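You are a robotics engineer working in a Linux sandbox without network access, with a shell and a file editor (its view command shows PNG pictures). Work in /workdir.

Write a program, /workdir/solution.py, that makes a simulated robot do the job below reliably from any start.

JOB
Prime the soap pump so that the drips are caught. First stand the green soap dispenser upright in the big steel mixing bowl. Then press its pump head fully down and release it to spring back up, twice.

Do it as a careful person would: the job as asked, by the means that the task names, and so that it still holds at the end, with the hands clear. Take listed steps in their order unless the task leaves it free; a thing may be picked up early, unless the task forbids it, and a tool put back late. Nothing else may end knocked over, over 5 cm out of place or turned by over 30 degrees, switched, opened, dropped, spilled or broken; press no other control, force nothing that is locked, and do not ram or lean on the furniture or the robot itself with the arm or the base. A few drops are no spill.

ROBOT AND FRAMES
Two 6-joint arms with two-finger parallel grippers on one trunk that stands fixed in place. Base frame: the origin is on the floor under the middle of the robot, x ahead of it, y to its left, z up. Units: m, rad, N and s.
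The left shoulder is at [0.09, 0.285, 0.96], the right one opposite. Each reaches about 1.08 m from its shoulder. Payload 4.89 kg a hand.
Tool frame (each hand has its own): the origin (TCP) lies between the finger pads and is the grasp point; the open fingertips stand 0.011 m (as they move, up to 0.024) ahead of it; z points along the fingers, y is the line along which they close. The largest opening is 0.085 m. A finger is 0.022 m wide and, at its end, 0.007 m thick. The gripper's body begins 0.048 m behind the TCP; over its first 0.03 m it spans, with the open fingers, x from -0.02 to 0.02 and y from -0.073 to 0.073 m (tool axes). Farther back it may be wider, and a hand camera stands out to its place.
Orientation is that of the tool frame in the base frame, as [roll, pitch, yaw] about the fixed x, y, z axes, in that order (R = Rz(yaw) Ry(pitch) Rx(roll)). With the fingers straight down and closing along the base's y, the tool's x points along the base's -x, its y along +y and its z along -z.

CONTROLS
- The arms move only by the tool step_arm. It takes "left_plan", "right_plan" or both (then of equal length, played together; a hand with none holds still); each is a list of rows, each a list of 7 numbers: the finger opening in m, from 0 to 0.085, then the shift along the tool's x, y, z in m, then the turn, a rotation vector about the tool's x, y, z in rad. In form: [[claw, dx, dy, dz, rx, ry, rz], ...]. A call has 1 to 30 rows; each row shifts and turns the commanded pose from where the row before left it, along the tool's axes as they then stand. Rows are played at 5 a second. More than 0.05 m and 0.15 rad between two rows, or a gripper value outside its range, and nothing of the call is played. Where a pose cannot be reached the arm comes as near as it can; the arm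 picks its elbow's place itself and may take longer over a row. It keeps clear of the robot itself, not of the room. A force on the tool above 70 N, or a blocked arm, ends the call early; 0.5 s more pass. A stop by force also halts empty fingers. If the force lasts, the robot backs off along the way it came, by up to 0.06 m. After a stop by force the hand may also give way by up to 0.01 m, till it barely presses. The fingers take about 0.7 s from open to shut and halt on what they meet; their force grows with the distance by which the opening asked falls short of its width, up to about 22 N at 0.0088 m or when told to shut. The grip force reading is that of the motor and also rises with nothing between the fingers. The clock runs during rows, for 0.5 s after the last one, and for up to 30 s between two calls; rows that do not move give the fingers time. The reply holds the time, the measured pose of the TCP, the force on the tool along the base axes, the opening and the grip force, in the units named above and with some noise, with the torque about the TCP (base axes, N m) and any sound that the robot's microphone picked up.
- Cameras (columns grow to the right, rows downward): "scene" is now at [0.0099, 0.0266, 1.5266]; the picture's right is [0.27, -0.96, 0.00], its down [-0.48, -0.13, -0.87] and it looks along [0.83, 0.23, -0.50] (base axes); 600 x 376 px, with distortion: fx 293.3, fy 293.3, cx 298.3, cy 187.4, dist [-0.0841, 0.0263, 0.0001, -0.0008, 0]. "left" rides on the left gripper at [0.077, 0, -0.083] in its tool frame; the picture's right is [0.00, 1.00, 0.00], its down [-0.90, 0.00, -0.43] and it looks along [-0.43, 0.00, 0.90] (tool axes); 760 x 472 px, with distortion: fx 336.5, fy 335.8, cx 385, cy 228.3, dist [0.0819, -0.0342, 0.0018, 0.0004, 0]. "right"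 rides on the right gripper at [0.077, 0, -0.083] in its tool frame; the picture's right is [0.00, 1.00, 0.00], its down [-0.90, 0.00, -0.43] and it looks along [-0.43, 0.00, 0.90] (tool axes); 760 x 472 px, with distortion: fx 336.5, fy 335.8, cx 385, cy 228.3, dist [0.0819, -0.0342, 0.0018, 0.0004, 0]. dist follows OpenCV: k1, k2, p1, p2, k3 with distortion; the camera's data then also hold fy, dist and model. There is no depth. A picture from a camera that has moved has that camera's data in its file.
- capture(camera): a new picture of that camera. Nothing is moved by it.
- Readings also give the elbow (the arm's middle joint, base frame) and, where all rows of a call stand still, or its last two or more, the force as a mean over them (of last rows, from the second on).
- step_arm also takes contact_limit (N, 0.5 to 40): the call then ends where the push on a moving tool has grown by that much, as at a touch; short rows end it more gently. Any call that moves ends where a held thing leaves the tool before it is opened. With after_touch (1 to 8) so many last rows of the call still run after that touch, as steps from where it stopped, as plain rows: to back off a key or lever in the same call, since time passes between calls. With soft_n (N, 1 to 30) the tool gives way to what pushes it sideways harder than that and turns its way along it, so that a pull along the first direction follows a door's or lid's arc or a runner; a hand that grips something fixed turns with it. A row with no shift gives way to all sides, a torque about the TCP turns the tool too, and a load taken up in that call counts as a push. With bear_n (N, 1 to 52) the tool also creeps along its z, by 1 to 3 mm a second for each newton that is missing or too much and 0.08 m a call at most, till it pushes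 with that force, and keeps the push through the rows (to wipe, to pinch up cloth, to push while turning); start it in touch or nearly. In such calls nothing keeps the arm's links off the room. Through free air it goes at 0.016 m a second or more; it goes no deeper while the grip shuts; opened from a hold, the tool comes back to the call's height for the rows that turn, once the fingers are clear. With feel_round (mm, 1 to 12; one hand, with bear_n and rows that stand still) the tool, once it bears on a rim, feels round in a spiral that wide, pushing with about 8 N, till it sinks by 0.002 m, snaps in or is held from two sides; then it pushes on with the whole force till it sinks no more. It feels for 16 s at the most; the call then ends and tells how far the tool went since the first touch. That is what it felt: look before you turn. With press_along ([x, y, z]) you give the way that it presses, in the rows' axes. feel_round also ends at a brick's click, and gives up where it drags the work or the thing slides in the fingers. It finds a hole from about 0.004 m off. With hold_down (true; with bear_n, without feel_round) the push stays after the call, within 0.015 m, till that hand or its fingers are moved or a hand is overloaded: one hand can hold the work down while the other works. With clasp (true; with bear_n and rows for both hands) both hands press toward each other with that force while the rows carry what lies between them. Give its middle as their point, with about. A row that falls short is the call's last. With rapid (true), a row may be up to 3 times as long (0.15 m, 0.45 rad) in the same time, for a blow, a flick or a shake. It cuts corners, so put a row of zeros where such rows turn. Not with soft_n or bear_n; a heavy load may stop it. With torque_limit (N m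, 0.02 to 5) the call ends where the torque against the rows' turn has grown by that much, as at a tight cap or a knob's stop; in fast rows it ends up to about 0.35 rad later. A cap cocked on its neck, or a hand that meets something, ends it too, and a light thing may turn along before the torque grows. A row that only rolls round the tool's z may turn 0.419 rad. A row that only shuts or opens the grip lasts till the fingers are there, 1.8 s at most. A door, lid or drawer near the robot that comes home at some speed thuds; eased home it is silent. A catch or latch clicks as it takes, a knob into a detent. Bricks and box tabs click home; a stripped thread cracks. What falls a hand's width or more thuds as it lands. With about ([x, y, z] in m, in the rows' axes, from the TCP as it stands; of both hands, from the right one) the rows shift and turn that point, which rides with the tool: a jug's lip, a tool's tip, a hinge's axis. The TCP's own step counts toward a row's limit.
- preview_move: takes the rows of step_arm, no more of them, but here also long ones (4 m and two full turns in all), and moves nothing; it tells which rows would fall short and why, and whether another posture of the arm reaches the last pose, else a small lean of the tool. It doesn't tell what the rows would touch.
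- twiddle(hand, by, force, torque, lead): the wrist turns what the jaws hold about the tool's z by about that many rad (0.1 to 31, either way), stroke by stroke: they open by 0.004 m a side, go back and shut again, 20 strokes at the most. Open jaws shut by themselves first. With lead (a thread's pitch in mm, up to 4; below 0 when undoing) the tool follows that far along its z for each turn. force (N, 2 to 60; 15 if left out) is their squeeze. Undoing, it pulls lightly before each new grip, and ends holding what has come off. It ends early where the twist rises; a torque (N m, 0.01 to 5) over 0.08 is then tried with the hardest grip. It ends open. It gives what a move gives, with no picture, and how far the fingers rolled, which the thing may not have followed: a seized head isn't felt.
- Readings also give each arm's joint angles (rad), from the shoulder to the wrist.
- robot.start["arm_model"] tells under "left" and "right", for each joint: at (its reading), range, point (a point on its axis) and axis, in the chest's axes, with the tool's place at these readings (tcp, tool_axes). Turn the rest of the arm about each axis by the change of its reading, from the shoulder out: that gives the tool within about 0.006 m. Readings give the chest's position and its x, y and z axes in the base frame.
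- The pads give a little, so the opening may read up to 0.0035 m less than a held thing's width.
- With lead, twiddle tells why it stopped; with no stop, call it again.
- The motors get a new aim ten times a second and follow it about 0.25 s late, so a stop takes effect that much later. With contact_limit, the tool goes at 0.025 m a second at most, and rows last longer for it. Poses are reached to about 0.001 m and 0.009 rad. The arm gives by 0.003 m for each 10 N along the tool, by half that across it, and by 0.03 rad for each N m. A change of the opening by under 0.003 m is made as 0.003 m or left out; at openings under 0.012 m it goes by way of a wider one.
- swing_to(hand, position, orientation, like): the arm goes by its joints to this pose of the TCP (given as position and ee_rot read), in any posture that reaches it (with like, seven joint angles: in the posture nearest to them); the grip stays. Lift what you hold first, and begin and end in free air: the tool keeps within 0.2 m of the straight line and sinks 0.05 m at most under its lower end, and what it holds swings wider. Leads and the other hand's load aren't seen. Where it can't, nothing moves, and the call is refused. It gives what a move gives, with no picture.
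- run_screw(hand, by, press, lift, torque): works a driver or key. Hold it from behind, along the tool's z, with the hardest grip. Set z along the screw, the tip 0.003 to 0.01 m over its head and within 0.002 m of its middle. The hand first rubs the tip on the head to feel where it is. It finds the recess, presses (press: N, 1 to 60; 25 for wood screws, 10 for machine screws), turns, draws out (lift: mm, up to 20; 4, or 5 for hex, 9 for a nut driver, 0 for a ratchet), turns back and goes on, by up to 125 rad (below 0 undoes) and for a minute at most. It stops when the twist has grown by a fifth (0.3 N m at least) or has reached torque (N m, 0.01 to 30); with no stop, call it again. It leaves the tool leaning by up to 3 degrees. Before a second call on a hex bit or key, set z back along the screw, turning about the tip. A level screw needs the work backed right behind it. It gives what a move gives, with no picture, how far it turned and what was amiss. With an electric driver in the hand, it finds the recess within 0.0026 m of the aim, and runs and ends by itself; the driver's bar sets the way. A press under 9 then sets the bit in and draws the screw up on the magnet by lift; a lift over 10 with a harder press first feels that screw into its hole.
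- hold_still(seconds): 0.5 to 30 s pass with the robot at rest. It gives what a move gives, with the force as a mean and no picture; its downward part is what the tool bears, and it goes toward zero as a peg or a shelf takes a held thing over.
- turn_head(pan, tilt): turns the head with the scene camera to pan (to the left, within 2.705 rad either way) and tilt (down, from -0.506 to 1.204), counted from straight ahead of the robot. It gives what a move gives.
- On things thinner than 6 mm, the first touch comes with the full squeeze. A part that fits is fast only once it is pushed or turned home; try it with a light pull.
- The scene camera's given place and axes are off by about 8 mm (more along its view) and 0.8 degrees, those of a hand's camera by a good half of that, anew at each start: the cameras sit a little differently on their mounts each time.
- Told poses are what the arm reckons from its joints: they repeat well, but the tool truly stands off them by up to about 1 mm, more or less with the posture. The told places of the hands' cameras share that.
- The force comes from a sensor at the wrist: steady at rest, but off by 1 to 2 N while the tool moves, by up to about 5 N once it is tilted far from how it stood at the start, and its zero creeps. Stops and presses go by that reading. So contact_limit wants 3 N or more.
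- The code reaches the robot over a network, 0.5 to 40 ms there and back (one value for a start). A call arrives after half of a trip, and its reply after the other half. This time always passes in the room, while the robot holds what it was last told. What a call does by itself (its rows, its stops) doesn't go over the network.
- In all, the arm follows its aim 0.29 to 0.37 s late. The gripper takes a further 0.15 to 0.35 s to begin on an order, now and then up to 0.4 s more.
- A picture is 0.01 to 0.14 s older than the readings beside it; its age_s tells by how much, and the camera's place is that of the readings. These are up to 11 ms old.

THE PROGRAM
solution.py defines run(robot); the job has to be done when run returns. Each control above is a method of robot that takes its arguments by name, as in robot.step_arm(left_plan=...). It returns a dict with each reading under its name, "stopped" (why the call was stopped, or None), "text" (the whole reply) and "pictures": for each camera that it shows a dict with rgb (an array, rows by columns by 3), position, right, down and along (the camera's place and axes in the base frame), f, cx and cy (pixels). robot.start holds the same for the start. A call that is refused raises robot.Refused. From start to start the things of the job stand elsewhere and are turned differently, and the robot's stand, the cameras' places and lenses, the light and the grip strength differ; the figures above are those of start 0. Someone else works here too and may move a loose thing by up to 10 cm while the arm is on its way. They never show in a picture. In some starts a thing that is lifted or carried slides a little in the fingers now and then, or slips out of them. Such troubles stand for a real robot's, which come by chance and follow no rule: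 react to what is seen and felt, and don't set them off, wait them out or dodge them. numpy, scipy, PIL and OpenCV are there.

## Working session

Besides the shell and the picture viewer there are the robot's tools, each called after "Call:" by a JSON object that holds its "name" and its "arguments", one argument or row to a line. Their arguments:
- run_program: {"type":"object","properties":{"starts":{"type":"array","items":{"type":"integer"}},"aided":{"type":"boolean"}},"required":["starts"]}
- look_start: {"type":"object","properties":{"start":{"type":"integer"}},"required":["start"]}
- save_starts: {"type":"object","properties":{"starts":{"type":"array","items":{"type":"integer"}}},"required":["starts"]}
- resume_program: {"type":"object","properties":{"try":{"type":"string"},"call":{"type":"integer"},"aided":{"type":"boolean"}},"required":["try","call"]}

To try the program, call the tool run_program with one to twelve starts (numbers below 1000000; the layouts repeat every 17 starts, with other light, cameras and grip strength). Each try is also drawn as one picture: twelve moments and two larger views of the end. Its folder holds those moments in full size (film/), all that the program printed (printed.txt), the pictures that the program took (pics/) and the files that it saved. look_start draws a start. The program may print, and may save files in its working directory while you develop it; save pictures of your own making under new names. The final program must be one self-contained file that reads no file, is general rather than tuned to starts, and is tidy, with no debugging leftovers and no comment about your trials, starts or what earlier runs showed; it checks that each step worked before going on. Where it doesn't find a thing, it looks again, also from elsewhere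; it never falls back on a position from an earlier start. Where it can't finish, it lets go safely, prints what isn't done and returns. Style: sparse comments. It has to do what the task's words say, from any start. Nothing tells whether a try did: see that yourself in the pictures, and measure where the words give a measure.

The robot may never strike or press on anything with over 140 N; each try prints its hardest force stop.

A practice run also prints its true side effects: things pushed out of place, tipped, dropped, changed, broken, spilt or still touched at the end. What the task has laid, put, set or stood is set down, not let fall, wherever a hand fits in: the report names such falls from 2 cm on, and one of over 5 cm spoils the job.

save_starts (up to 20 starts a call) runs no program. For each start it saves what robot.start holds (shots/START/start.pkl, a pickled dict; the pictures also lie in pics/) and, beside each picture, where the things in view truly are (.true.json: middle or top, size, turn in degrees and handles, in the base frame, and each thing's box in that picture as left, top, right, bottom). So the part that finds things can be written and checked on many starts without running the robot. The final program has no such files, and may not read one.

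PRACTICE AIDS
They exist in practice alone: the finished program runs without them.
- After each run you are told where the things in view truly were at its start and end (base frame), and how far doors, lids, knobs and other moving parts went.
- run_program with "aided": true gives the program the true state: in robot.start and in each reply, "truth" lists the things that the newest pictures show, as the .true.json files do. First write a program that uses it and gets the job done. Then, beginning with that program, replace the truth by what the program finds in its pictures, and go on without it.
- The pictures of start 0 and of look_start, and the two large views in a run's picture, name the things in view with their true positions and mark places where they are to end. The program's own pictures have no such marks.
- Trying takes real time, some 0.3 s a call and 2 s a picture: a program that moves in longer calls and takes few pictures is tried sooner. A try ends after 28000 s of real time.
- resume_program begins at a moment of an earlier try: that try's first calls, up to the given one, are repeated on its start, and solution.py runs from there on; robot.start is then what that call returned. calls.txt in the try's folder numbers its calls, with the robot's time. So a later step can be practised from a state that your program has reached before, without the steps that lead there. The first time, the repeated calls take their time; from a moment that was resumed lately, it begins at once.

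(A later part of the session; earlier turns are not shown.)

Call:
{"name": "run_program", "arguments": {
  "starts": [3001,3002,3003,3004,3005,3006,3007,3008,3009,3010,3011,3012],
  "aided": false
}}

```text
start 3001: the program ran to its end; ended at 115 s after 73 calls; force stops 0; side effects: none; picture: runs/022_start3001/film.png
truly, at the start (base frame, m): soap dispenser middle [0.952, -0.156, 0.818], turned 81.0 degrees; mixing bowl top [0.957, 0.298, 0.754], turned -14.0 degrees; soap dispenser pump middle [0.95, -0.166, 0.908], slid to -0.0 (shut 0.0, open 0.013); steel mixing bowl middle [0.957, 0.298, 0.802], turned -14.0 degrees
truly, at the end (base frame, m): soap dispenser middle [0.959, 0.298, 0.822], turned 6.0 degrees; soap dispenser pump middle [0.949, 0.297, 0.912], slid to -0.0 (shut 0.0, open 0.013)
truly, parts that move: soap dispenser pump slides from 0 (shut) to 13 (open) mm: -0 at the start, -0 to 13 on the way, -0 at the end
press 1: down 16 mm to the stop, 19 N
press 2: down 16 mm to the stop, 21 N

start 3002: the program ran to its end; ended at 87 s after 56 calls; force stops 0; side effects: none; picture: runs/022_start3002/film.png
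truly, at the start (base frame, m): soap dispenser middle [0.784, -0.188, 0.818], turned 72.0 degrees; mixing bowl top [0.847, 0.221, 0.754], turned 6.0 degrees; soap dispenser pump middle [0.781, -0.198, 0.908], slid to -0.0 (shut 0.0, open 0.013)
truly, at the end (base frame, m): soap dispenser middle [0.846, 0.218, 0.822], turned 72.0 degrees; mixing bowl top [0.847, 0.221, 0.754], turned 6.0 degrees; soap dispenser pump middle [0.843, 0.209, 0.912], slid to -0.0 (shut 0.0, open 0.013)
truly, parts that move: soap dispenser pump slides from 0 (shut) to 13 (open) mm: -0 at the start, -0 to 13 on the way, -0 at the end
press 1: down 14 mm to the stop, 19 N
press 2: down 14 mm to the stop, 20 N

start 3003: the program ran to its end; ended at 90 s after 57 calls; force stops 0; side effects: none; picture: runs/022_start3003/film.png
truly, at the start (base frame, m): soap dispenser middle [0.837, -0.257, 0.818], turned -163.0 degrees; mixing bowl top [0.854, 0.235, 0.754], turned -50.0 degrees; soap dispenser pump middle [0.846, -0.254, 0.908], slid to -0.0 (shut 0.0, open 0.013)
truly, at the end (base frame, m): soap dispenser middle [0.859, 0.235, 0.822], turned -160.0 degrees; soap dispenser pump middle [0.868, 0.238, 0.912], slid to -0.0 (shut 0.0, open 0.013)
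truly, parts that move: soap dispenser pump slides from 0 (shut) to 13 (open) mm: -0 at the start, -0 to 13 on the way, -0 at the end
press 1: down 15 mm to the stop, 23 N
press 2: down 14 mm to the stop, 18 N

start 3004: the program ran to its end; ended at 88 s after 54 calls; force stops 0; side effects: none; picture: runs/022_start3004/film.png
truly, at the start (base frame, m): soap dispenser middle [0.985, -0.262, 0.818], turned -160.0 degrees; mixing bowl top [0.881, 0.041, 0.754], turned 177.0 degrees; soap dispenser pump middle [0.994, -0.259, 0.908], slid to -0.0 (shut 0.0, open 0.013)
truly, at the end (base frame, m): soap dispenser middle [0.882, 0.041, 0.822], turned -160.0 degrees; soap dispenser pump middle [0.891, 0.044, 0.912], slid to -0.0 (shut 0.0, open 0.013)
truly, parts that move: soap dispenser pump slides from 0 (shut) to 13 (open) mm: -0 at the start, -0 to 13 on the way, -0 at the end
press 1: down 14 mm to the stop, 17 N
press 2: down 14 mm to the stop, 22 N

start 3005: the program ran to its end; ended at 86 s after 53 calls; force stops 0; side effects: none; picture: runs/022_start3005/film.png
truly, at the start (base frame, m): soap dispenser middle [0.941, -0.116, 0.818], turned 10.0 degrees; mixing bowl top [0.817, 0.206, 0.754], turned 2.0 degrees; soap dispenser pump middle [0.931, -0.118, 0.908], slid to -0.0 (shut 0.0, open 0.013)
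truly, at the end (base frame, m): soap dispenser middle [0.818, 0.205, 0.822], turned 31.0 degrees; soap dispenser pump middle [0.81, 0.2, 0.912], slid to -0.0 (shut 0.0, open 0.013)
truly, parts that move: soap dispenser pump slides from 0 (shut) to 13 (open) mm: -0 at the start, -0 to 13 on the way, -0 at the end
press 1: down 14 mm to the stop, 18 N
press 2: down 14 mm to the stop, 18 N

start 3006: the program ran to its end; ended at 89 s after 55 calls; force stops 0; side effects: none; picture: runs/022_start3006/film.png
truly, at the start (base frame, m): soap dispenser middle [0.792, -0.086, 0.818], turned 93.0 degrees; mixing bowl top [0.921, 0.299, 0.754], turned -146.0 degrees; soap dispenser pump middle [0.792, -0.096, 0.908], slid to -0.0 (shut 0.0, open 0.013)
truly, at the end (base frame, m): soap dispenser middle [0.922, 0.298, 0.822], turned 100.0 degrees; mixing bowl top [0.921, 0.299, 0.754], turned -146.0 degrees; soap dispenser pump middle [0.924, 0.288, 0.912], slid to -0.0 (shut 0.0, open 0.013)
truly, parts that move: soap dispenser pump slides from 0 (shut) to 13 (open) mm: -0 at the start, -0 to 13 on the way, -0 at the end
press 1: down 14 mm to the stop, 17 N
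press 2: down 14 mm to the stop, 18 N

start 3007: the program ran to its end; ended at 83 s after 55 calls; force stops 0; side effects: none; picture: runs/022_start3007/film.png
truly, at the start (base frame, m): soap dispenser middle [0.879, 0.055, 0.818], turned 167.0 degrees; mixing bowl top [0.842, 0.363, 0.754], turned 26.0 degrees; soap dispenser pump middle [0.889, 0.053, 0.908], slid to -0.0 (shut 0.0, open 0.013); steel mixing bowl middle [0.842, 0.363, 0.802], turned 26.0 degrees
truly, at the end (base frame, m): soap dispenser middle [0.843, 0.363, 0.822], turned 167.0 degrees; soap dispenser pump middle [0.852, 0.361, 0.912], slid to -0.0 (shut 0.0, open 0.013)
truly, parts that move: soap dispenser pump slides from 0 (shut) to 13 (open) mm: -0 at the start, -0 to 13 on the way, -0 at the end
press 1: down 16 mm to the stop, 20 N
press 2: down 16 mm to the stop, 22 N

start 3008: the program ran to its end; ended at 86 s after 55 calls; force stops 0; side effects: none; picture: runs/022_start3008/film.png
truly, at the start (base frame, m): soap dispenser middle [0.754, -0.197, 0.818], turned -97.0 degrees; mixing bowl top [0.761, 0.255, 0.754], turned 10.0 degrees; soap dispenser pump middle [0.755, -0.187, 0.908], slid to -0.0 (shut 0.0, open 0.013)
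truly, at the end (base frame, m): soap dispenser middle [0.763, 0.255, 0.822], turned -108.0 degrees; mixing bowl top [0.761, 0.255, 0.754], turned 10.0 degrees; soap dispenser pump middle [0.766, 0.265, 0.912], slid to -0.0 (shut 0.0, open 0.013)
truly, parts that move: soap dispenser pump slides from 0 (shut) to 13 (open) mm: -0 at the start, -0 to 13 on the way, -0 at the end
press 1: down 13 mm to the stop, 24 N
press 2: down 13 mm to the stop, 24 N

start 3009: the program ran to its end; ended at 99 s after 65 calls; force stops 0; side effects: none; picture: runs/022_start3009/film.png
truly, at the start (base frame, m): soap dispenser middle [0.933, 0.02, 0.818], turned 95.0 degrees; mixing bowl top [0.954, 0.262, 0.754], turned 97.0 degrees; soap dispenser pump middle [0.934, 0.01, 0.908], slid to -0.0 (shut 0.0, open 0.013)
truly, at the end (base frame, m): soap dispenser middle [0.954, 0.261, 0.822], turned 96.0 degrees; mixing bowl top [0.954, 0.262, 0.754], turned 97.0 degrees; soap dispenser pump middle [0.955, 0.251, 0.912], slid to -0.0 (shut 0.0, open 0.013)
truly, parts that move: soap dispenser pump slides from 0 (shut) to 13 (open) mm: -0 at the start, -0 to 13 on the way, -0 at the end
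the dispenser slipped
press 1: down 14 mm to the stop, 18 N
press 2: down 14 mm to the stop, 20 N

start 3010: the program ran to its end; ended at 86 s after 54 calls; force stops 0; side effects: none; picture: runs/022_start3010/film.png
truly, at the start (base frame, m): soap dispenser middle [0.78, -0.118, 0.818], turned 178.0 degrees; mixing bowl top [0.845, 0.3, 0.754], turned 93.0 degrees; soap dispenser pump middle [0.79, -0.118, 0.908], slid to -0.0 (shut 0.0, open 0.013)
truly, at the end (base frame, m): soap dispenser middle [0.848, 0.298, 0.822], turned 178.0 degrees; soap dispenser pump middle [0.858, 0.298, 0.912], slid to -0.0 (shut 0.0, open 0.013)
truly, parts that move: soap dispenser pump slides from 0 (shut) to 13 (open) mm: -0 at the start, -0 to 13 on the way, -0 at the end
press 1: down 13 mm to the stop, 20 N
press 2: down 13 mm to the stop, 20 N

start 3011: the program ran to its end; ended at 115 s after 74 calls; force stops 0; side effects: none; picture: runs/022_start3011/film.png
truly, at the start (base frame, m): soap dispenser middle [0.947, -0.163, 0.818], turned -131.0 degrees; mixing bowl top [0.854, 0.288, 0.754], turned -50.0 degrees; soap dispenser pump middle [0.953, -0.156, 0.908], slid to -0.0 (shut 0.0, open 0.013)
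truly, at the end (base frame, m): soap dispenser middle [0.856, 0.287, 0.822], turned 156.0 degrees; soap dispenser pump middle [0.865, 0.283, 0.912], slid to -0.0 (shut 0.0, open 0.013)
truly, parts that move: soap dispenser pump slides from 0 (shut) to 13 (open) mm: -0 at the start, -0 to 13 on the way, -0 at the end
press 1: down 11 mm to the stop, 24 N
press 2: down 11 mm to the stop, 23 N

start 3012: the program ran to its end; ended at 87 s after 56 calls; force stops 0; side effects: none; picture: runs/022_start3012/film.png
truly, at the start (base frame, m): soap dispenser middle [0.935, -0.263, 0.818], turned -158.0 degrees; mixing bowl top [0.849, 0.26, 0.754], turned -44.0 degrees; soap dispenser pump middle [0.944, -0.259, 0.908], slid to -0.0 (shut 0.0, open 0.013)
truly, at the end (base frame, m): soap dispenser middle [0.854, 0.26, 0.822], turned -157.0 degrees; soap dispenser pump middle [0.863, 0.264, 0.912], slid to -0.0 (shut 0.0, open 0.013)
truly, parts that move: soap dispenser pump slides from 0 (shut) to 13 (open) mm: -0 at the start, -0 to 13 on the way, -0 at the end
press 1: down 14 mm to the stop, 21 N
press 2: down 13 mm to the stop, 19 N
```

View /workdir/runs/022_start3009/film.png

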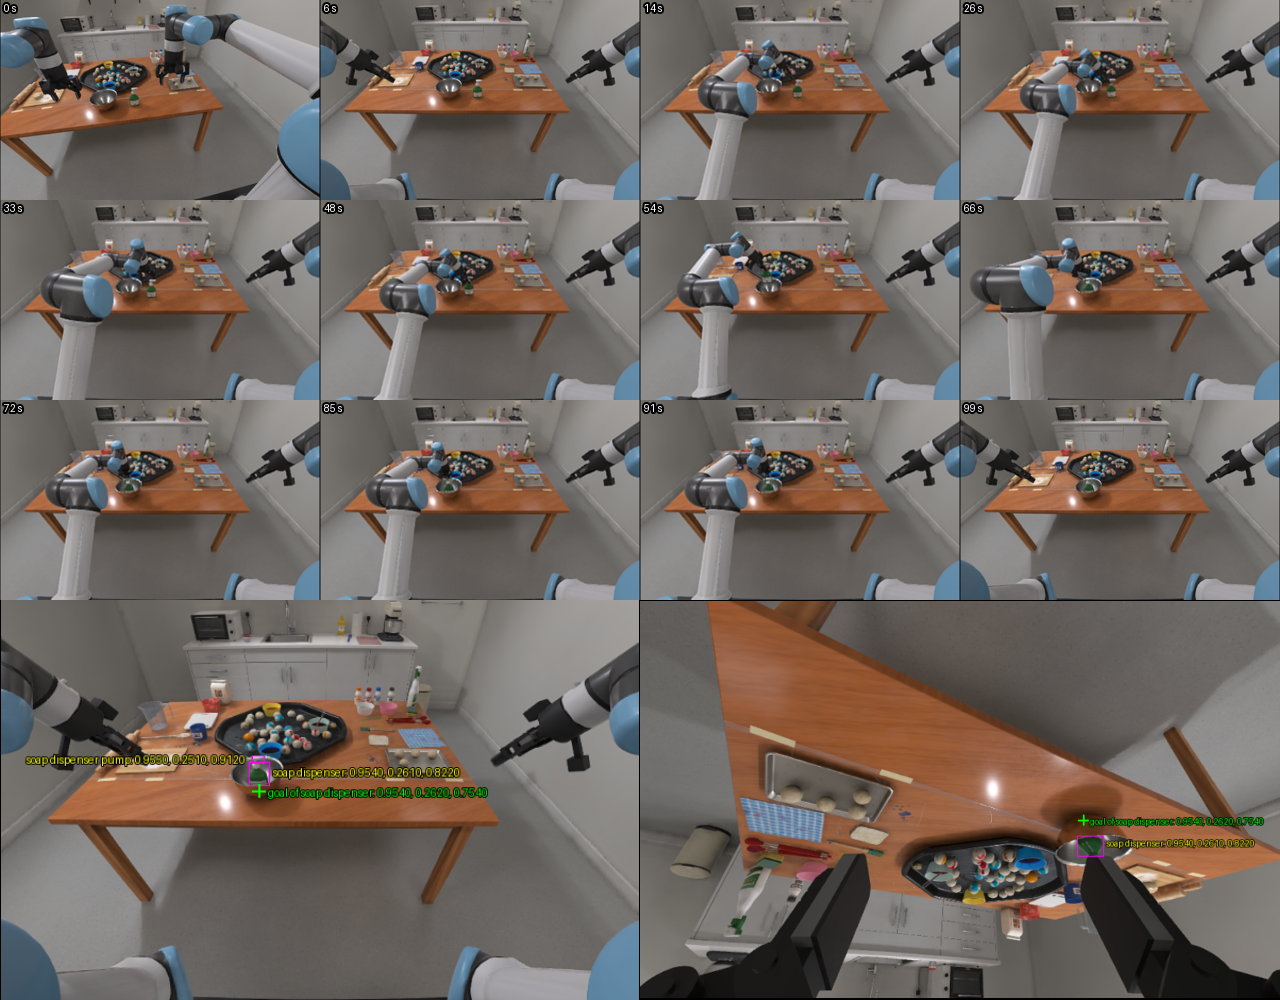

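View /workdir/runs/022_start3011/film.png

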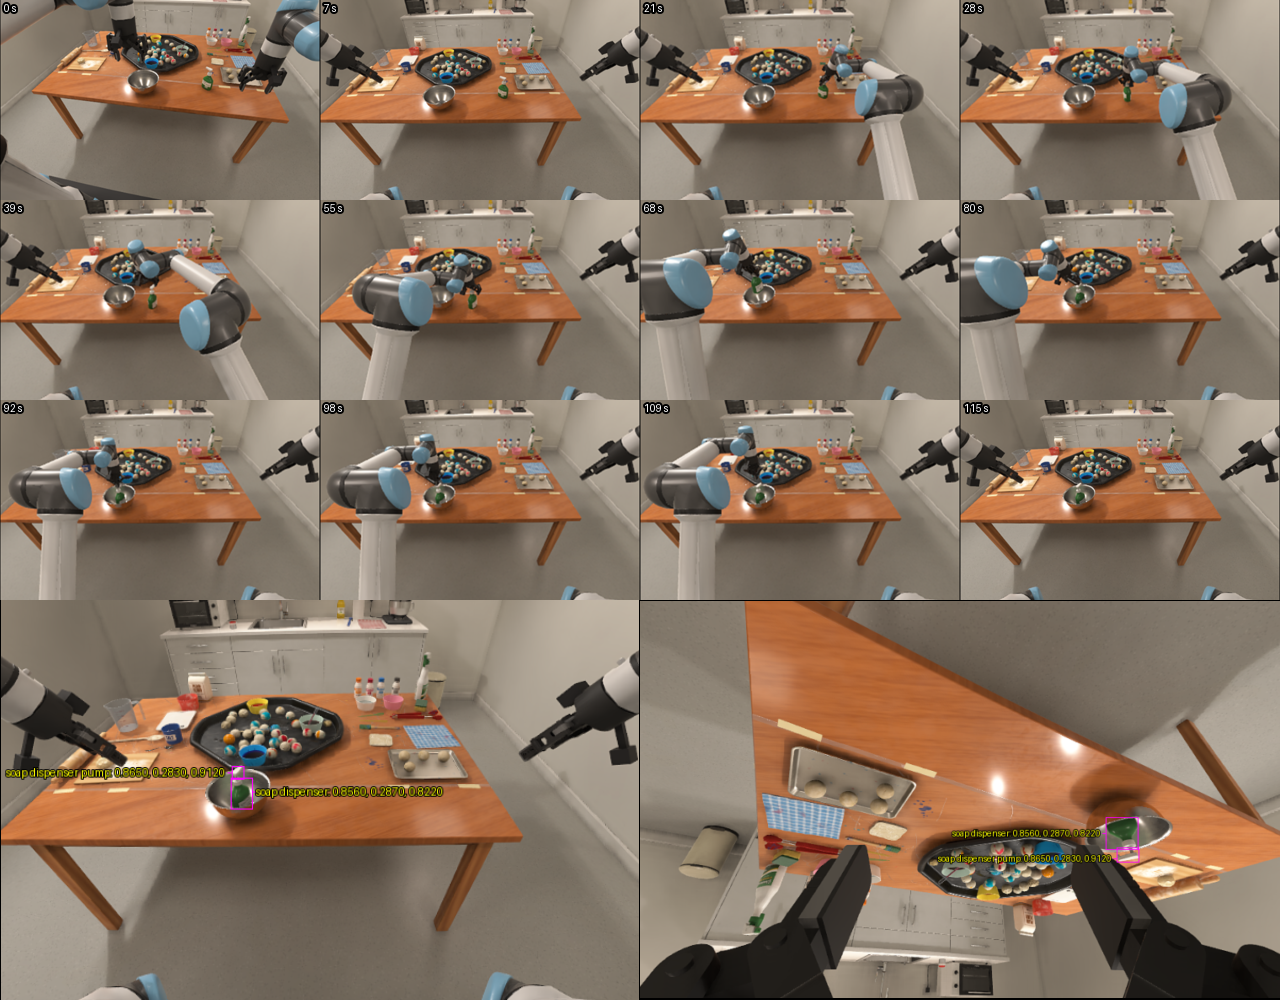

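```bash
cd /workdir; cat runs/022_start3009/calls.txt | cut -c1-200 | head -50; ls runs/022_start3009 runs/022_start3009/pics runs/022_start3009/film; cmp solution.py dev/final.py && echo same
```

```text
1 1.2 s turn_head
2 3.8 s step_arm
3 6.4 s step_arm
4 6.4 s capture
5 6.4 s capture
6 6.5 s capture
7 10.9 s step_arm
8 10.9 s capture
9 14.3 s step_arm
10 14.3 s capture
11 15.7 s step_arm
12 19.5 s step_arm
13 19.5 s capture
14 22.2 s step_arm
15 23.6 s step_arm
16 23.6 s capture
17 24.0 s capture
18 25.5 s step_arm
19 25.5 s capture
20 28.3 s step_arm
21 30.1 s step_arm
22 33.1 s step_arm
23 33.1 s capture
24 36.6 s step_arm
25 36.6 s capture
26 38.0 s step_arm
27 42.0 s step_arm
28 42.0 s capture
29 44.5 s step_arm
30 45.9 s step_arm
31 45.9 s capture
32 46.3 s capture
33 47.6 s step_arm
34 49.6 s step_arm
35 52.2 s step_arm
36 52.2 s capture
37 53.9 s step_arm
38 55.1 s step_arm
39 57.1 s step_arm
40 58.7 s step_arm
41 61.1 s step_arm
42 62.9 s step_arm
43 66.1 s step_arm
44 66.1 s capture
45 68.4 s step_arm
46 68.4 s capture
47 70.5 s step_arm
48 72.3 s step_arm
49 74.1 s step_arm
50 75.3 s step_arm
runs/022_start3009:
calls.txt
film
film.png
pics
printed.txt
solution.py

runs/022_start3009/film:
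00_0s.png
01_6s.png
02_14s.png
03_26s.png
04_33s.png
05_48s.png
06_54s.png
07_66s.png
08_72s.png
09_85s.png
10_91s.png
11_99s.png

runs/022_start3009/pics:
000_left.json
000_left.png
000_right.json
000_right.png
000_scene.json
000_scene.png
005_scene.json
005_scene.png
006_left.json
006_left.png
007_right.json
007_right.png
009_left.json
009_left.png
012_left.json
012_left.png
016_left.json
016_left.png
019_left.json
019_left.png
020_right.json
020_right.png
023_left.json
023_left.png
028_left.json
028_left.png
030_left.json
030_left.png
034_left.json
034_left.png
037_left.json
037_left.png
038_right.json
038_right.png
043_left.json
043_left.png
053_left.json
053_left.png
056_left.json
056_left.png
078_left.json
078_left.png
same
```

Call:
{"name": "run_program", "arguments": {
  "starts": [3013,3014,3015,3016,3017,4101,52307,61234,77777,123456,500001,987654],
  "aided": false
}}

```text
start 3013: the program ran to its end; ended at 117 s after 70 calls; force stops 0; side effects: none; picture: runs/023_start3013/film.png
truly, at the start (base frame, m): soap dispenser middle [0.807, -0.103, 0.818], turned 24.0 degrees; mixing bowl top [0.879, 0.364, 0.754], turned -89.0 degrees; soap dispenser pump middle [0.798, -0.107, 0.908], slid to -0.0 (shut 0.0, open 0.013)
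truly, at the end (base frame, m): soap dispenser middle [0.88, 0.364, 0.822], turned 24.0 degrees; soap dispenser pump middle [0.871, 0.36, 0.912], slid to -0.0 (shut 0.0, open 0.013)
truly, parts that move: soap dispenser pump slides from 0 (shut) to 13 (open) mm: -0 at the start, -0 to 13 on the way, -0 at the end
the dispenser slipped
press 1: down 16 mm to the stop, 19 N
press 2: down 16 mm to the stop, 19 N

start 3014: the program ran to its end; ended at 86 s after 54 calls; force stops 0; side effects: none; picture: runs/023_start3014/film.png
truly, at the start (base frame, m): soap dispenser middle [0.9, -0.282, 0.818], turned 0.0 degrees; mixing bowl top [0.787, 0.188, 0.754], turned 10.0 degrees; soap dispenser pump middle [0.89, -0.282, 0.908], slid to -0.0 (shut 0.0, open 0.013); steel mixing bowl middle [0.787, 0.188, 0.802], turned 10.0 degrees
truly, at the end (base frame, m): soap dispenser middle [0.786, 0.188, 0.822], turned 30.0 degrees; soap dispenser pump middle [0.778, 0.183, 0.912], slid to -0.0 (shut 0.0, open 0.013)
truly, parts that move: soap dispenser pump slides from 0 (shut) to 13 (open) mm: -0 at the start, -0 to 13 on the way, -0 at the end
press 1: down 15 mm to the stop, 19 N
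press 2: down 15 mm to the stop, 18 N

start 3015: the program ran to its end; ended at 89 s after 55 calls; force stops 0; side effects: none; picture: runs/023_start3015/film.png
truly, at the start (base frame, m): soap dispenser middle [0.904, -0.273, 0.818], turned -126.0 degrees; mixing bowl top [0.832, 0.287, 0.754], turned -54.0 degrees; soap dispenser pump middle [0.91, -0.265, 0.908], slid to -0.0 (shut 0.0, open 0.013)
truly, at the end (base frame, m): soap dispenser middle [0.832, 0.287, 0.822], turned -126.0 degrees; soap dispenser pump middle [0.838, 0.295, 0.912], slid to -0.0 (shut 0.0, open 0.013)
truly, parts that move: soap dispenser pump slides from 0 (shut) to 13 (open) mm: -0 at the start, -0 to 13 on the way, -0 at the end
press 1: down 15 mm to the stop, 19 N
press 2: down 14 mm to the stop, 18 N

start 3016: the program ran to its end; ended at 86 s after 55 calls; force stops 0; side effects: none; picture: runs/023_start3016/film.png
truly, at the start (base frame, m): soap dispenser middle [0.831, -0.059, 0.818], turned -74.0 degrees; mixing bowl top [0.813, 0.208, 0.754], turned 77.0 degrees; soap dispenser pump middle [0.828, -0.05, 0.908], slid to -0.0 (shut 0.0, open 0.013)
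truly, at the end (base frame, m): soap dispenser middle [0.816, 0.204, 0.822], turned -72.0 degrees; soap dispenser pump middle [0.813, 0.213, 0.912], slid to -0.0 (shut 0.0, open 0.013)
truly, parts that move: soap dispenser pump slides from 0 (shut) to 13 (open) mm: -0 at the start, -0 to 13 on the way, -0 at the end
press 1: down 11 mm to the stop, 26 N
press 2: down 11 mm to the stop, 25 N

start 3017: the program ran to its end; ended at 88 s after 54 calls; force stops 0; side effects: none; picture: runs/023_start3017/film.png
truly, at the start (base frame, m): soap dispenser middle [0.892, -0.326, 0.818], turned 149.0 degrees; soap dispenser pump middle [0.9, -0.331, 0.908], slid to -0.0 (shut 0.0, open 0.013)
truly, at the end (base frame, m): soap dispenser middle [0.861, 0.155, 0.822], turned -151.0 degrees; soap dispenser pump middle [0.87, 0.16, 0.912], slid to -0.0 (shut 0.0, open 0.013)
truly, parts that move: soap dispenser pump slides from 0 (shut) to 13 (open) mm: -0 at the start, -0 to 13 on the way, -0 at the end
press 1: down 14 mm to the stop, 19 N
press 2: down 14 mm to the stop, 19 N

start 4101: the program ran to its end; ended at 89 s after 56 calls; force stops 0; side effects: none; picture: runs/023_start4101/film.png
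truly, at the start (base frame, m): soap dispenser middle [0.807, -0.103, 0.818], turned 24.0 degrees; mixing bowl top [0.879, 0.364, 0.754], turned -89.0 degrees; soap dispenser pump middle [0.798, -0.107, 0.908], slid to -0.0 (shut 0.0, open 0.013)
truly, at the end (base frame, m): soap dispenser middle [0.88, 0.365, 0.822], turned 24.0 degrees; soap dispenser pump middle [0.871, 0.361, 0.912], slid to -0.0 (shut 0.0, open 0.013)
truly, parts that move: soap dispenser pump slides from 0 (shut) to 13 (open) mm: -0 at the start, -0 to 13 on the way, -0 at the end
press 1: down 15 mm to the stop, 21 N
press 2: down 15 mm to the stop, 17 N

start 52307: the program ran to its end; ended at 79 s after 53 calls; force stops 0; side effects: none; picture: runs/023_start52307/film.png
truly, at the start (base frame, m): soap dispenser middle [0.879, 0.055, 0.818], turned 167.0 degrees; mixing bowl top [0.842, 0.363, 0.754], turned 26.0 degrees; soap dispenser pump middle [0.889, 0.053, 0.908], slid to -0.0 (shut 0.0, open 0.013)
truly, at the end (base frame, m): soap dispenser middle [0.844, 0.361, 0.822], turned 167.0 degrees; soap dispenser pump middle [0.853, 0.359, 0.912], slid to -0.0 (shut 0.0, open 0.013)
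truly, parts that move: soap dispenser pump slides from 0 (shut) to 13 (open) mm: -0 at the start, -0 to 13 on the way, -0 at the end
press 1: down 13 mm to the stop, 20 N
press 2: down 13 mm to the stop, 20 N

start 61234: the program ran to its end; ended at 82 s after 52 calls; force stops 0; side effects: none; picture: runs/023_start61234/film.png
truly, at the start (base frame, m): soap dispenser middle [0.933, 0.02, 0.818], turned 95.0 degrees; soap dispenser pump middle [0.934, 0.01, 0.908], slid to -0.0 (shut 0.0, open 0.013)
truly, at the end (base frame, m): soap dispenser middle [0.956, 0.264, 0.822], turned 105.0 degrees; mixing bowl top [0.954, 0.262, 0.754], turned 97.0 degrees; soap dispenser pump middle [0.958, 0.254, 0.912], slid to -0.0 (shut 0.0, open 0.013)
truly, parts that move: soap dispenser pump slides from 0 (shut) to 13 (open) mm: -0 at the start, -0 to 13 on the way, -0 at the end
press 1: down 14 mm to the stop, 17 N
press 2: down 14 mm to the stop, 18 N

start 77777: the program ran to its end; ended at 112 s after 71 calls; force stops 0; side effects: none; picture: runs/023_start77777/film.png
truly, at the start (base frame, m): soap dispenser middle [0.947, -0.163, 0.818], turned -131.0 degrees; mixing bowl top [0.854, 0.288, 0.754], turned -50.0 degrees; soap dispenser pump middle [0.953, -0.156, 0.908], slid to -0.0 (shut 0.0, open 0.013)
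truly, at the end (base frame, m): soap dispenser middle [0.854, 0.287, 0.822], turned -168.0 degrees; soap dispenser pump middle [0.864, 0.289, 0.912], slid to -0.0 (shut 0.0, open 0.013)
truly, parts that move: soap dispenser pump slides from 0 (shut) to 13 (open) mm: -0 at the start, -0 to 13 on the way, -0 at the end
the dispenser slipped
press 1: down 15 mm to the stop, 18 N
press 2: down 15 mm to the stop, 19 N

start 123456: the program ran to its end; ended at 157 s after 98 calls; force stops 0; side effects: none; picture: runs/023_start123456/film.png
truly, at the start (base frame, m): soap dispenser middle [0.947, -0.163, 0.818], turned -131.0 degrees; mixing bowl top [0.854, 0.288, 0.754], turned -50.0 degrees; soap dispenser pump middle [0.953, -0.156, 0.908], slid to -0.0 (shut 0.0, open 0.013)
truly, at the end (base frame, m): soap dispenser middle [0.855, 0.286, 0.822], turned -175.0 degrees; soap dispenser pump middle [0.865, 0.287, 0.912], slid to -0.0 (shut 0.0, open 0.013)
truly, parts that move: soap dispenser pump slides from 0 (shut) to 13 (open) mm: -0 at the start, -0 to 13 on the way, -0 at the end
the dispenser slipped
the dispenser slipped
the dispenser slipped
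press 1: down 15 mm to the stop, 18 N
press 2: down 15 mm to the stop, 18 N

start 500001: the program ran to its end; ended at 86 s after 55 calls; force stops 0; side effects: none; picture: runs/023_start500001/film.png
truly, at the start (base frame, m): soap dispenser middle [0.792, -0.086, 0.818], turned 93.0 degrees; mixing bowl top [0.921, 0.299, 0.754], turned -146.0 degrees; soap dispenser pump middle [0.792, -0.096, 0.908], slid to -0.0 (shut 0.0, open 0.013)
truly, at the end (base frame, m): soap dispenser middle [0.921, 0.298, 0.822], turned 106.0 degrees; soap dispenser pump middle [0.924, 0.289, 0.912], slid to -0.0 (shut 0.0, open 0.013)
truly, parts that move: soap dispenser pump slides from 0 (shut) to 13 (open) mm: -0 at the start, -0 to 13 on the way, -0 at the end
press 1: down 14 mm to the stop, 17 N
press 2: down 14 mm to the stop, 17 N

start 987654: the program ran to its end; ended at 144 s after 95 calls; force stops 0; side effects: none; picture: runs/023_start987654/film.png
truly, at the start (base frame, m): soap dispenser middle [0.9, -0.282, 0.818], turned 0.0 degrees; mixing bowl top [0.787, 0.188, 0.754], turned 10.0 degrees; soap dispenser pump middle [0.89, -0.282, 0.908], slid to -0.0 (shut 0.0, open 0.013); steel mixing bowl middle [0.787, 0.188, 0.802], turned 10.0 degrees
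truly, at the end (base frame, m): soap dispenser middle [0.785, 0.187, 0.822], turned 1.0 degrees; soap dispenser pump middle [0.776, 0.187, 0.912], slid to -0.0 (shut 0.0, open 0.013)
truly, parts that move: soap dispenser pump slides from 0 (shut) to 13 (open) mm: -0 at the start, -0 to 13 on the way, -0 at the end
the dispenser slipped
the dispenser slipped
the dispenser slipped
press 1: down 16 mm to the stop, 22 N
press 2: down 15 mm to the stop, 17 N
```

```bash
cd /workdir; python3 - <<'P'
from PIL import Image
names=['3013','77777','123456','987654']
ims=[Image.open(f'runs/023_start{n}/film.png').crop((0,0,1280,600)) for n in names]
for k in range(2):
    s=Image.new('RGB',(1280,1200))
    s.paste(ims[2*k],(0,0)); s.paste(ims[2*k+1],(0,600)); s.save(f'/tmp/slips_{k}.png')
P
for n in 3013 77777 123456 987654; do echo $n; ls runs/023_start$n/pics | grep png | tr '\n' ' '; echo; done
```

```text
3013
000_left.png 000_right.png 000_scene.png 005_scene.png 006_left.png 007_right.png 009_right.png 013_left.png 017_left.png 021_left.png 028_right.png 032_left.png 036_left.png 039_left.png 040_right.png 044_left.png 045_right.png 050_left.png 060_left.png 063_left.png 086_left.png 
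77777
000_left.png 000_right.png 000_scene.png 005_scene.png 006_left.png 007_right.png 009_right.png 010_left.png 013_right.png 017_right.png 020_right.png 021_left.png 024_right.png 032_right.png 036_left.png 040_left.png 044_left.png 045_right.png 047_left.png 052_left.png 062_left.png 065_left.png 086_left.png 
123456
000_left.png 000_right.png 000_scene.png 005_scene.png 006_left.png 007_right.png 009_right.png 010_left.png 013_right.png 017_right.png 020_right.png 021_left.png 024_right.png 029_right.png 033_left.png 037_left.png 040_left.png 047_right.png 051_left.png 055_left.png 059_left.png 060_right.png 062_left.png 067_left.png 070_left.png 072_left.png 076_left.png 079_left.png 082_left.png 087_left.png 096_left.png 099_left.png 119_left.png 
987654
000_left.png 000_right.png 000_scene.png 005_scene.png 006_left.png 007_right.png 009_right.png 010_left.png 013_right.png 017_right.png 020_right.png 021_left.png 024_right.png 029_right.png 031_right.png 035_right.png 039_right.png 044_right.png 045_left.png 047_right.png 051_right.png 055_right.png 060_right.png 061_left.png 063_right.png 067_right.png 071_right.png 072_left.png 074_right.png 079_right.png 091_left.png 093_left.png 115_left.png 
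```

View /workdir/runs/023_start3017/film.png

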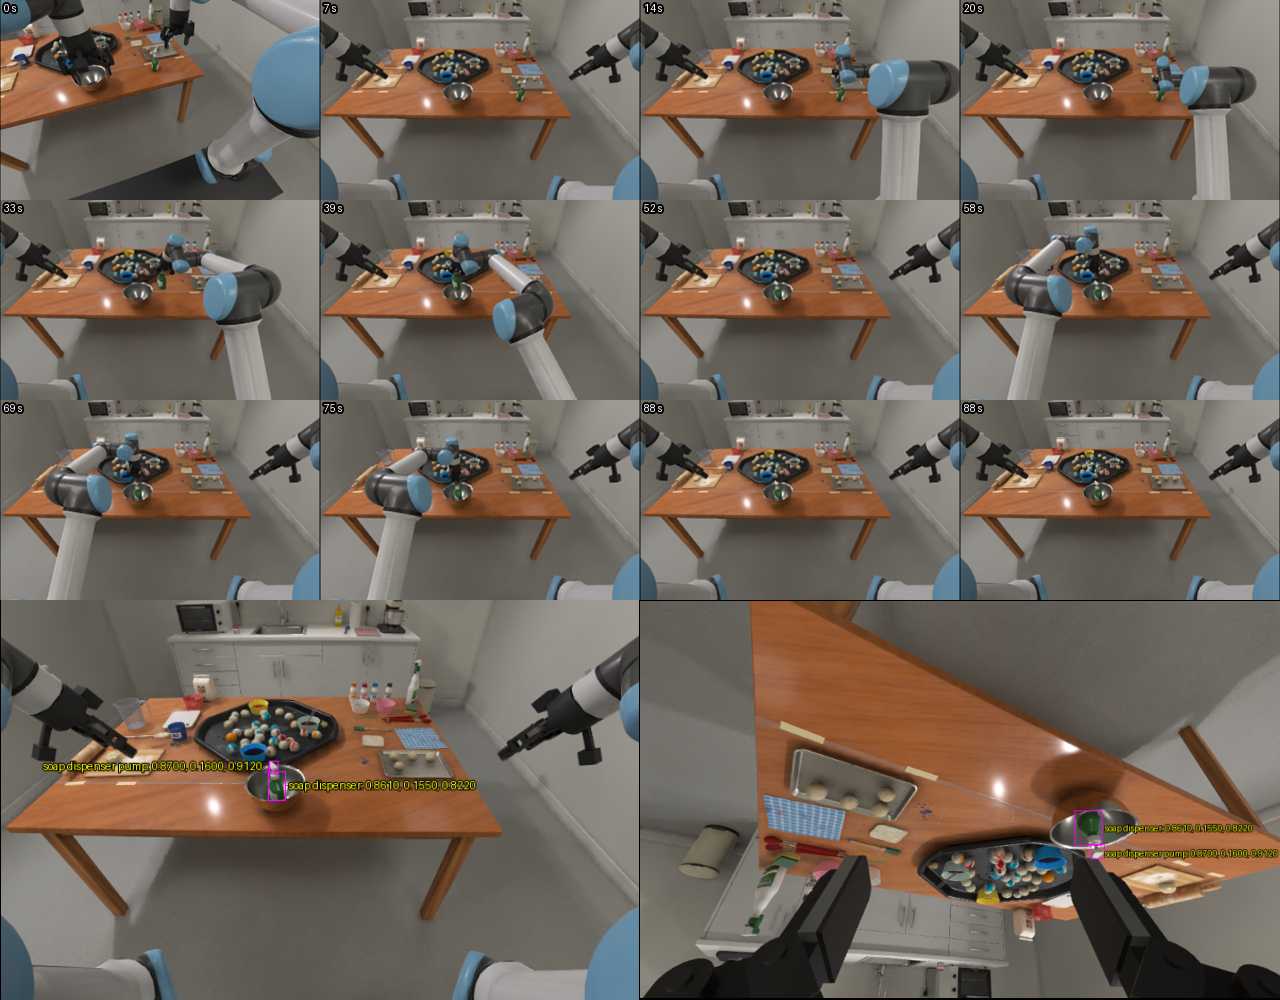

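View /tmp/slips_0.png

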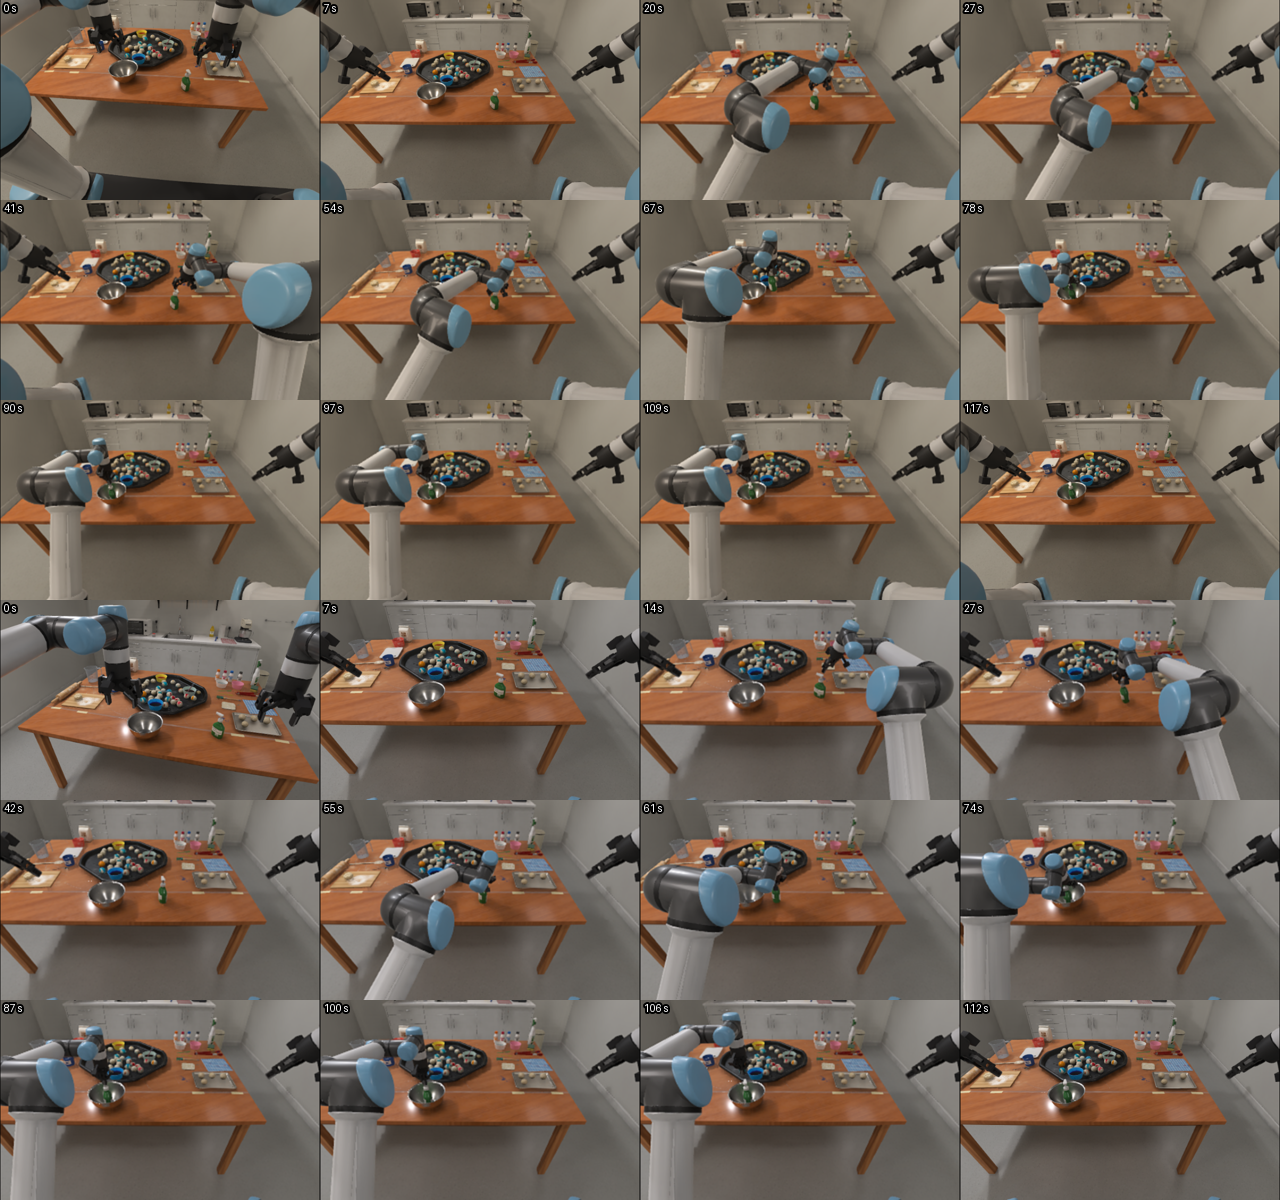

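View /tmp/slips_1.png

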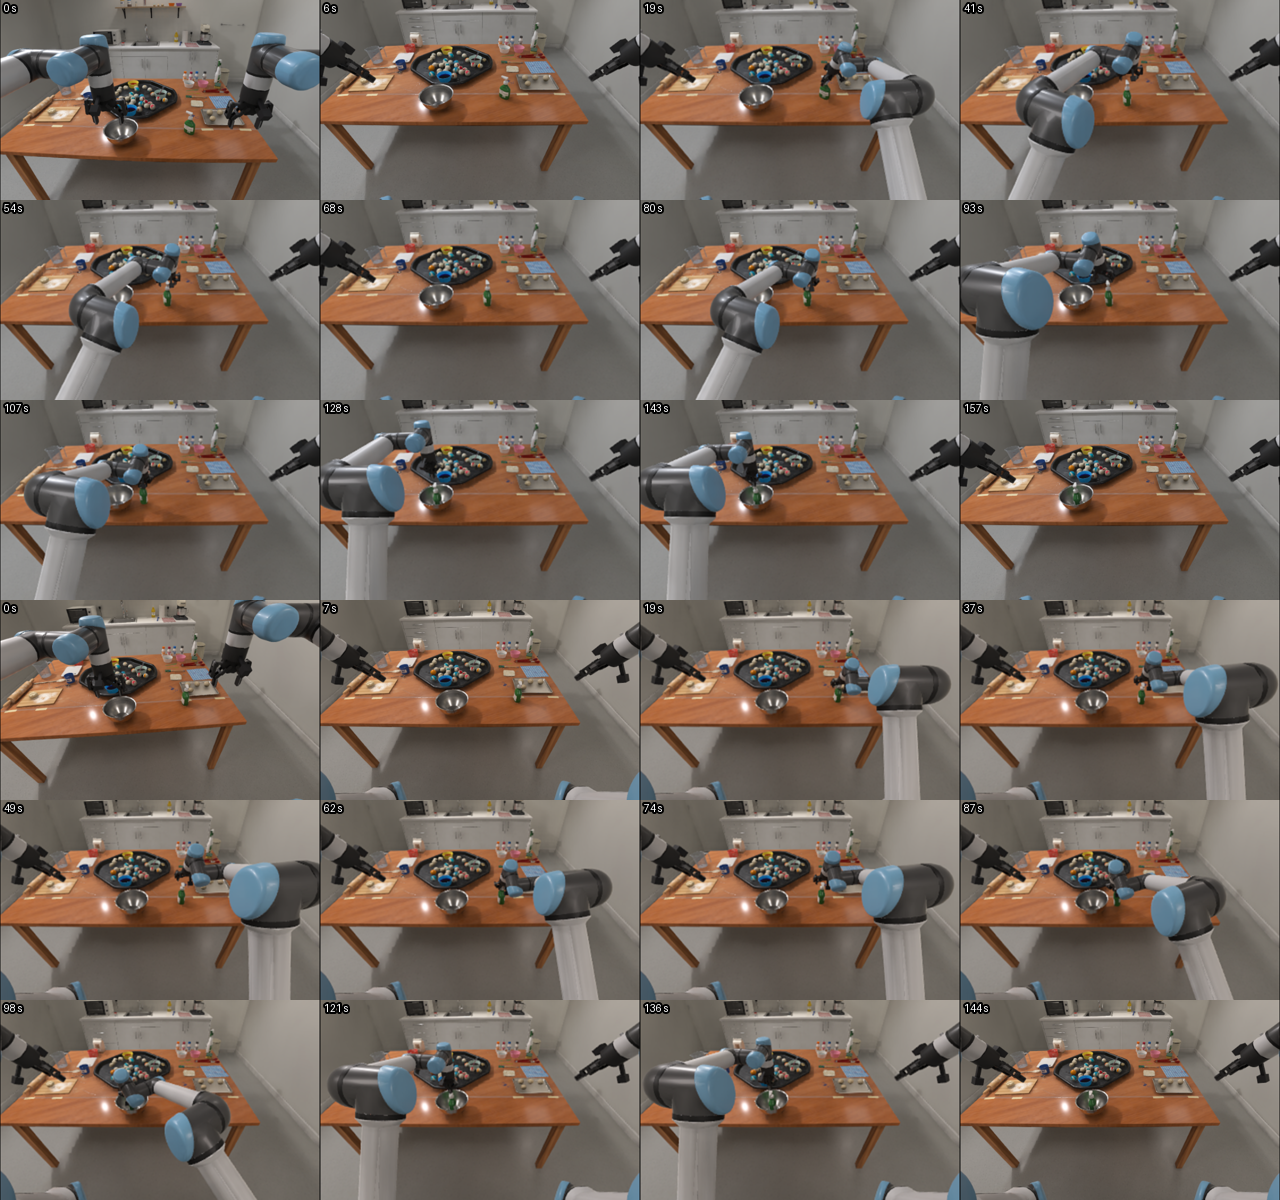

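```bash
cd /workdir; python3 - <<'P'
from PIL import Image, ImageDraw
sel=[('023_start3013','028_right'),('023_start3013','032_left'),('023_start77777','032_right'),('023_start77777','036_left'),
('023_start123456','029_right'),('023_start123456','047_right'),('023_start123456','067_left'),('023_start987654','029_right'),
('023_start987654','047_right'),('023_start987654','051_right'),('023_start987654','063_right'),('022_start3009','028_left')]
s=Image.new('RGB',(1280,4*265))
for i,(r,p) in enumerate(sel):
    im=Image.open(f'runs/{r}/pics/{p}.png').convert('RGB').resize((426,265)); ImageDraw.Draw(im).text((4,4),r+' '+p,fill=(255,255,0))
    s.paste(im,(426*(i%3),265*(i//3)))
s.save('/tmp/after_slips.png')
P
```

```text
(no output)
```

View /tmp/after_slips.png

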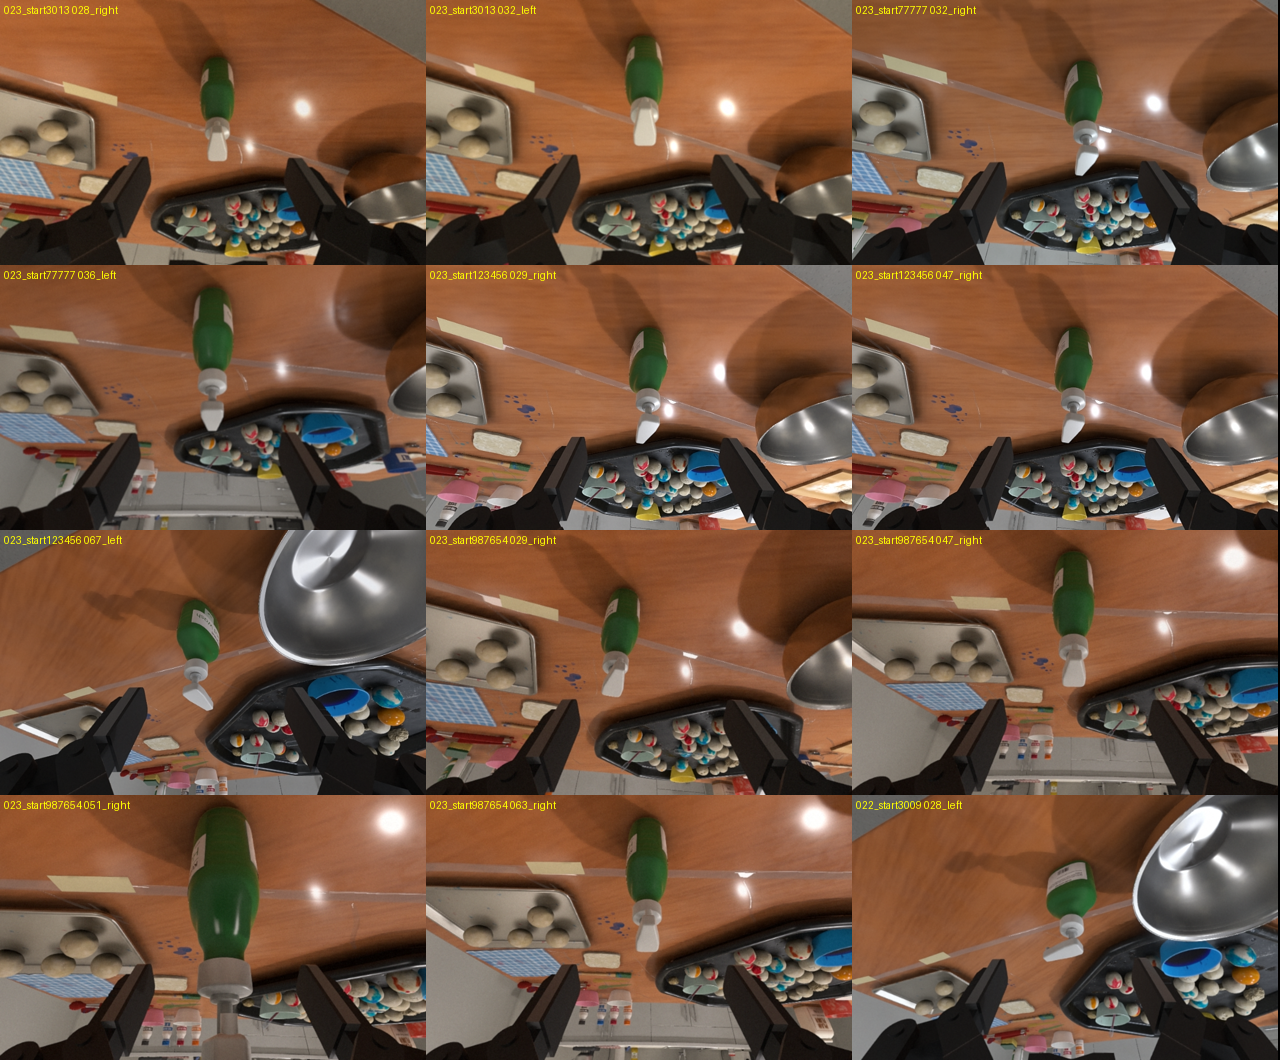

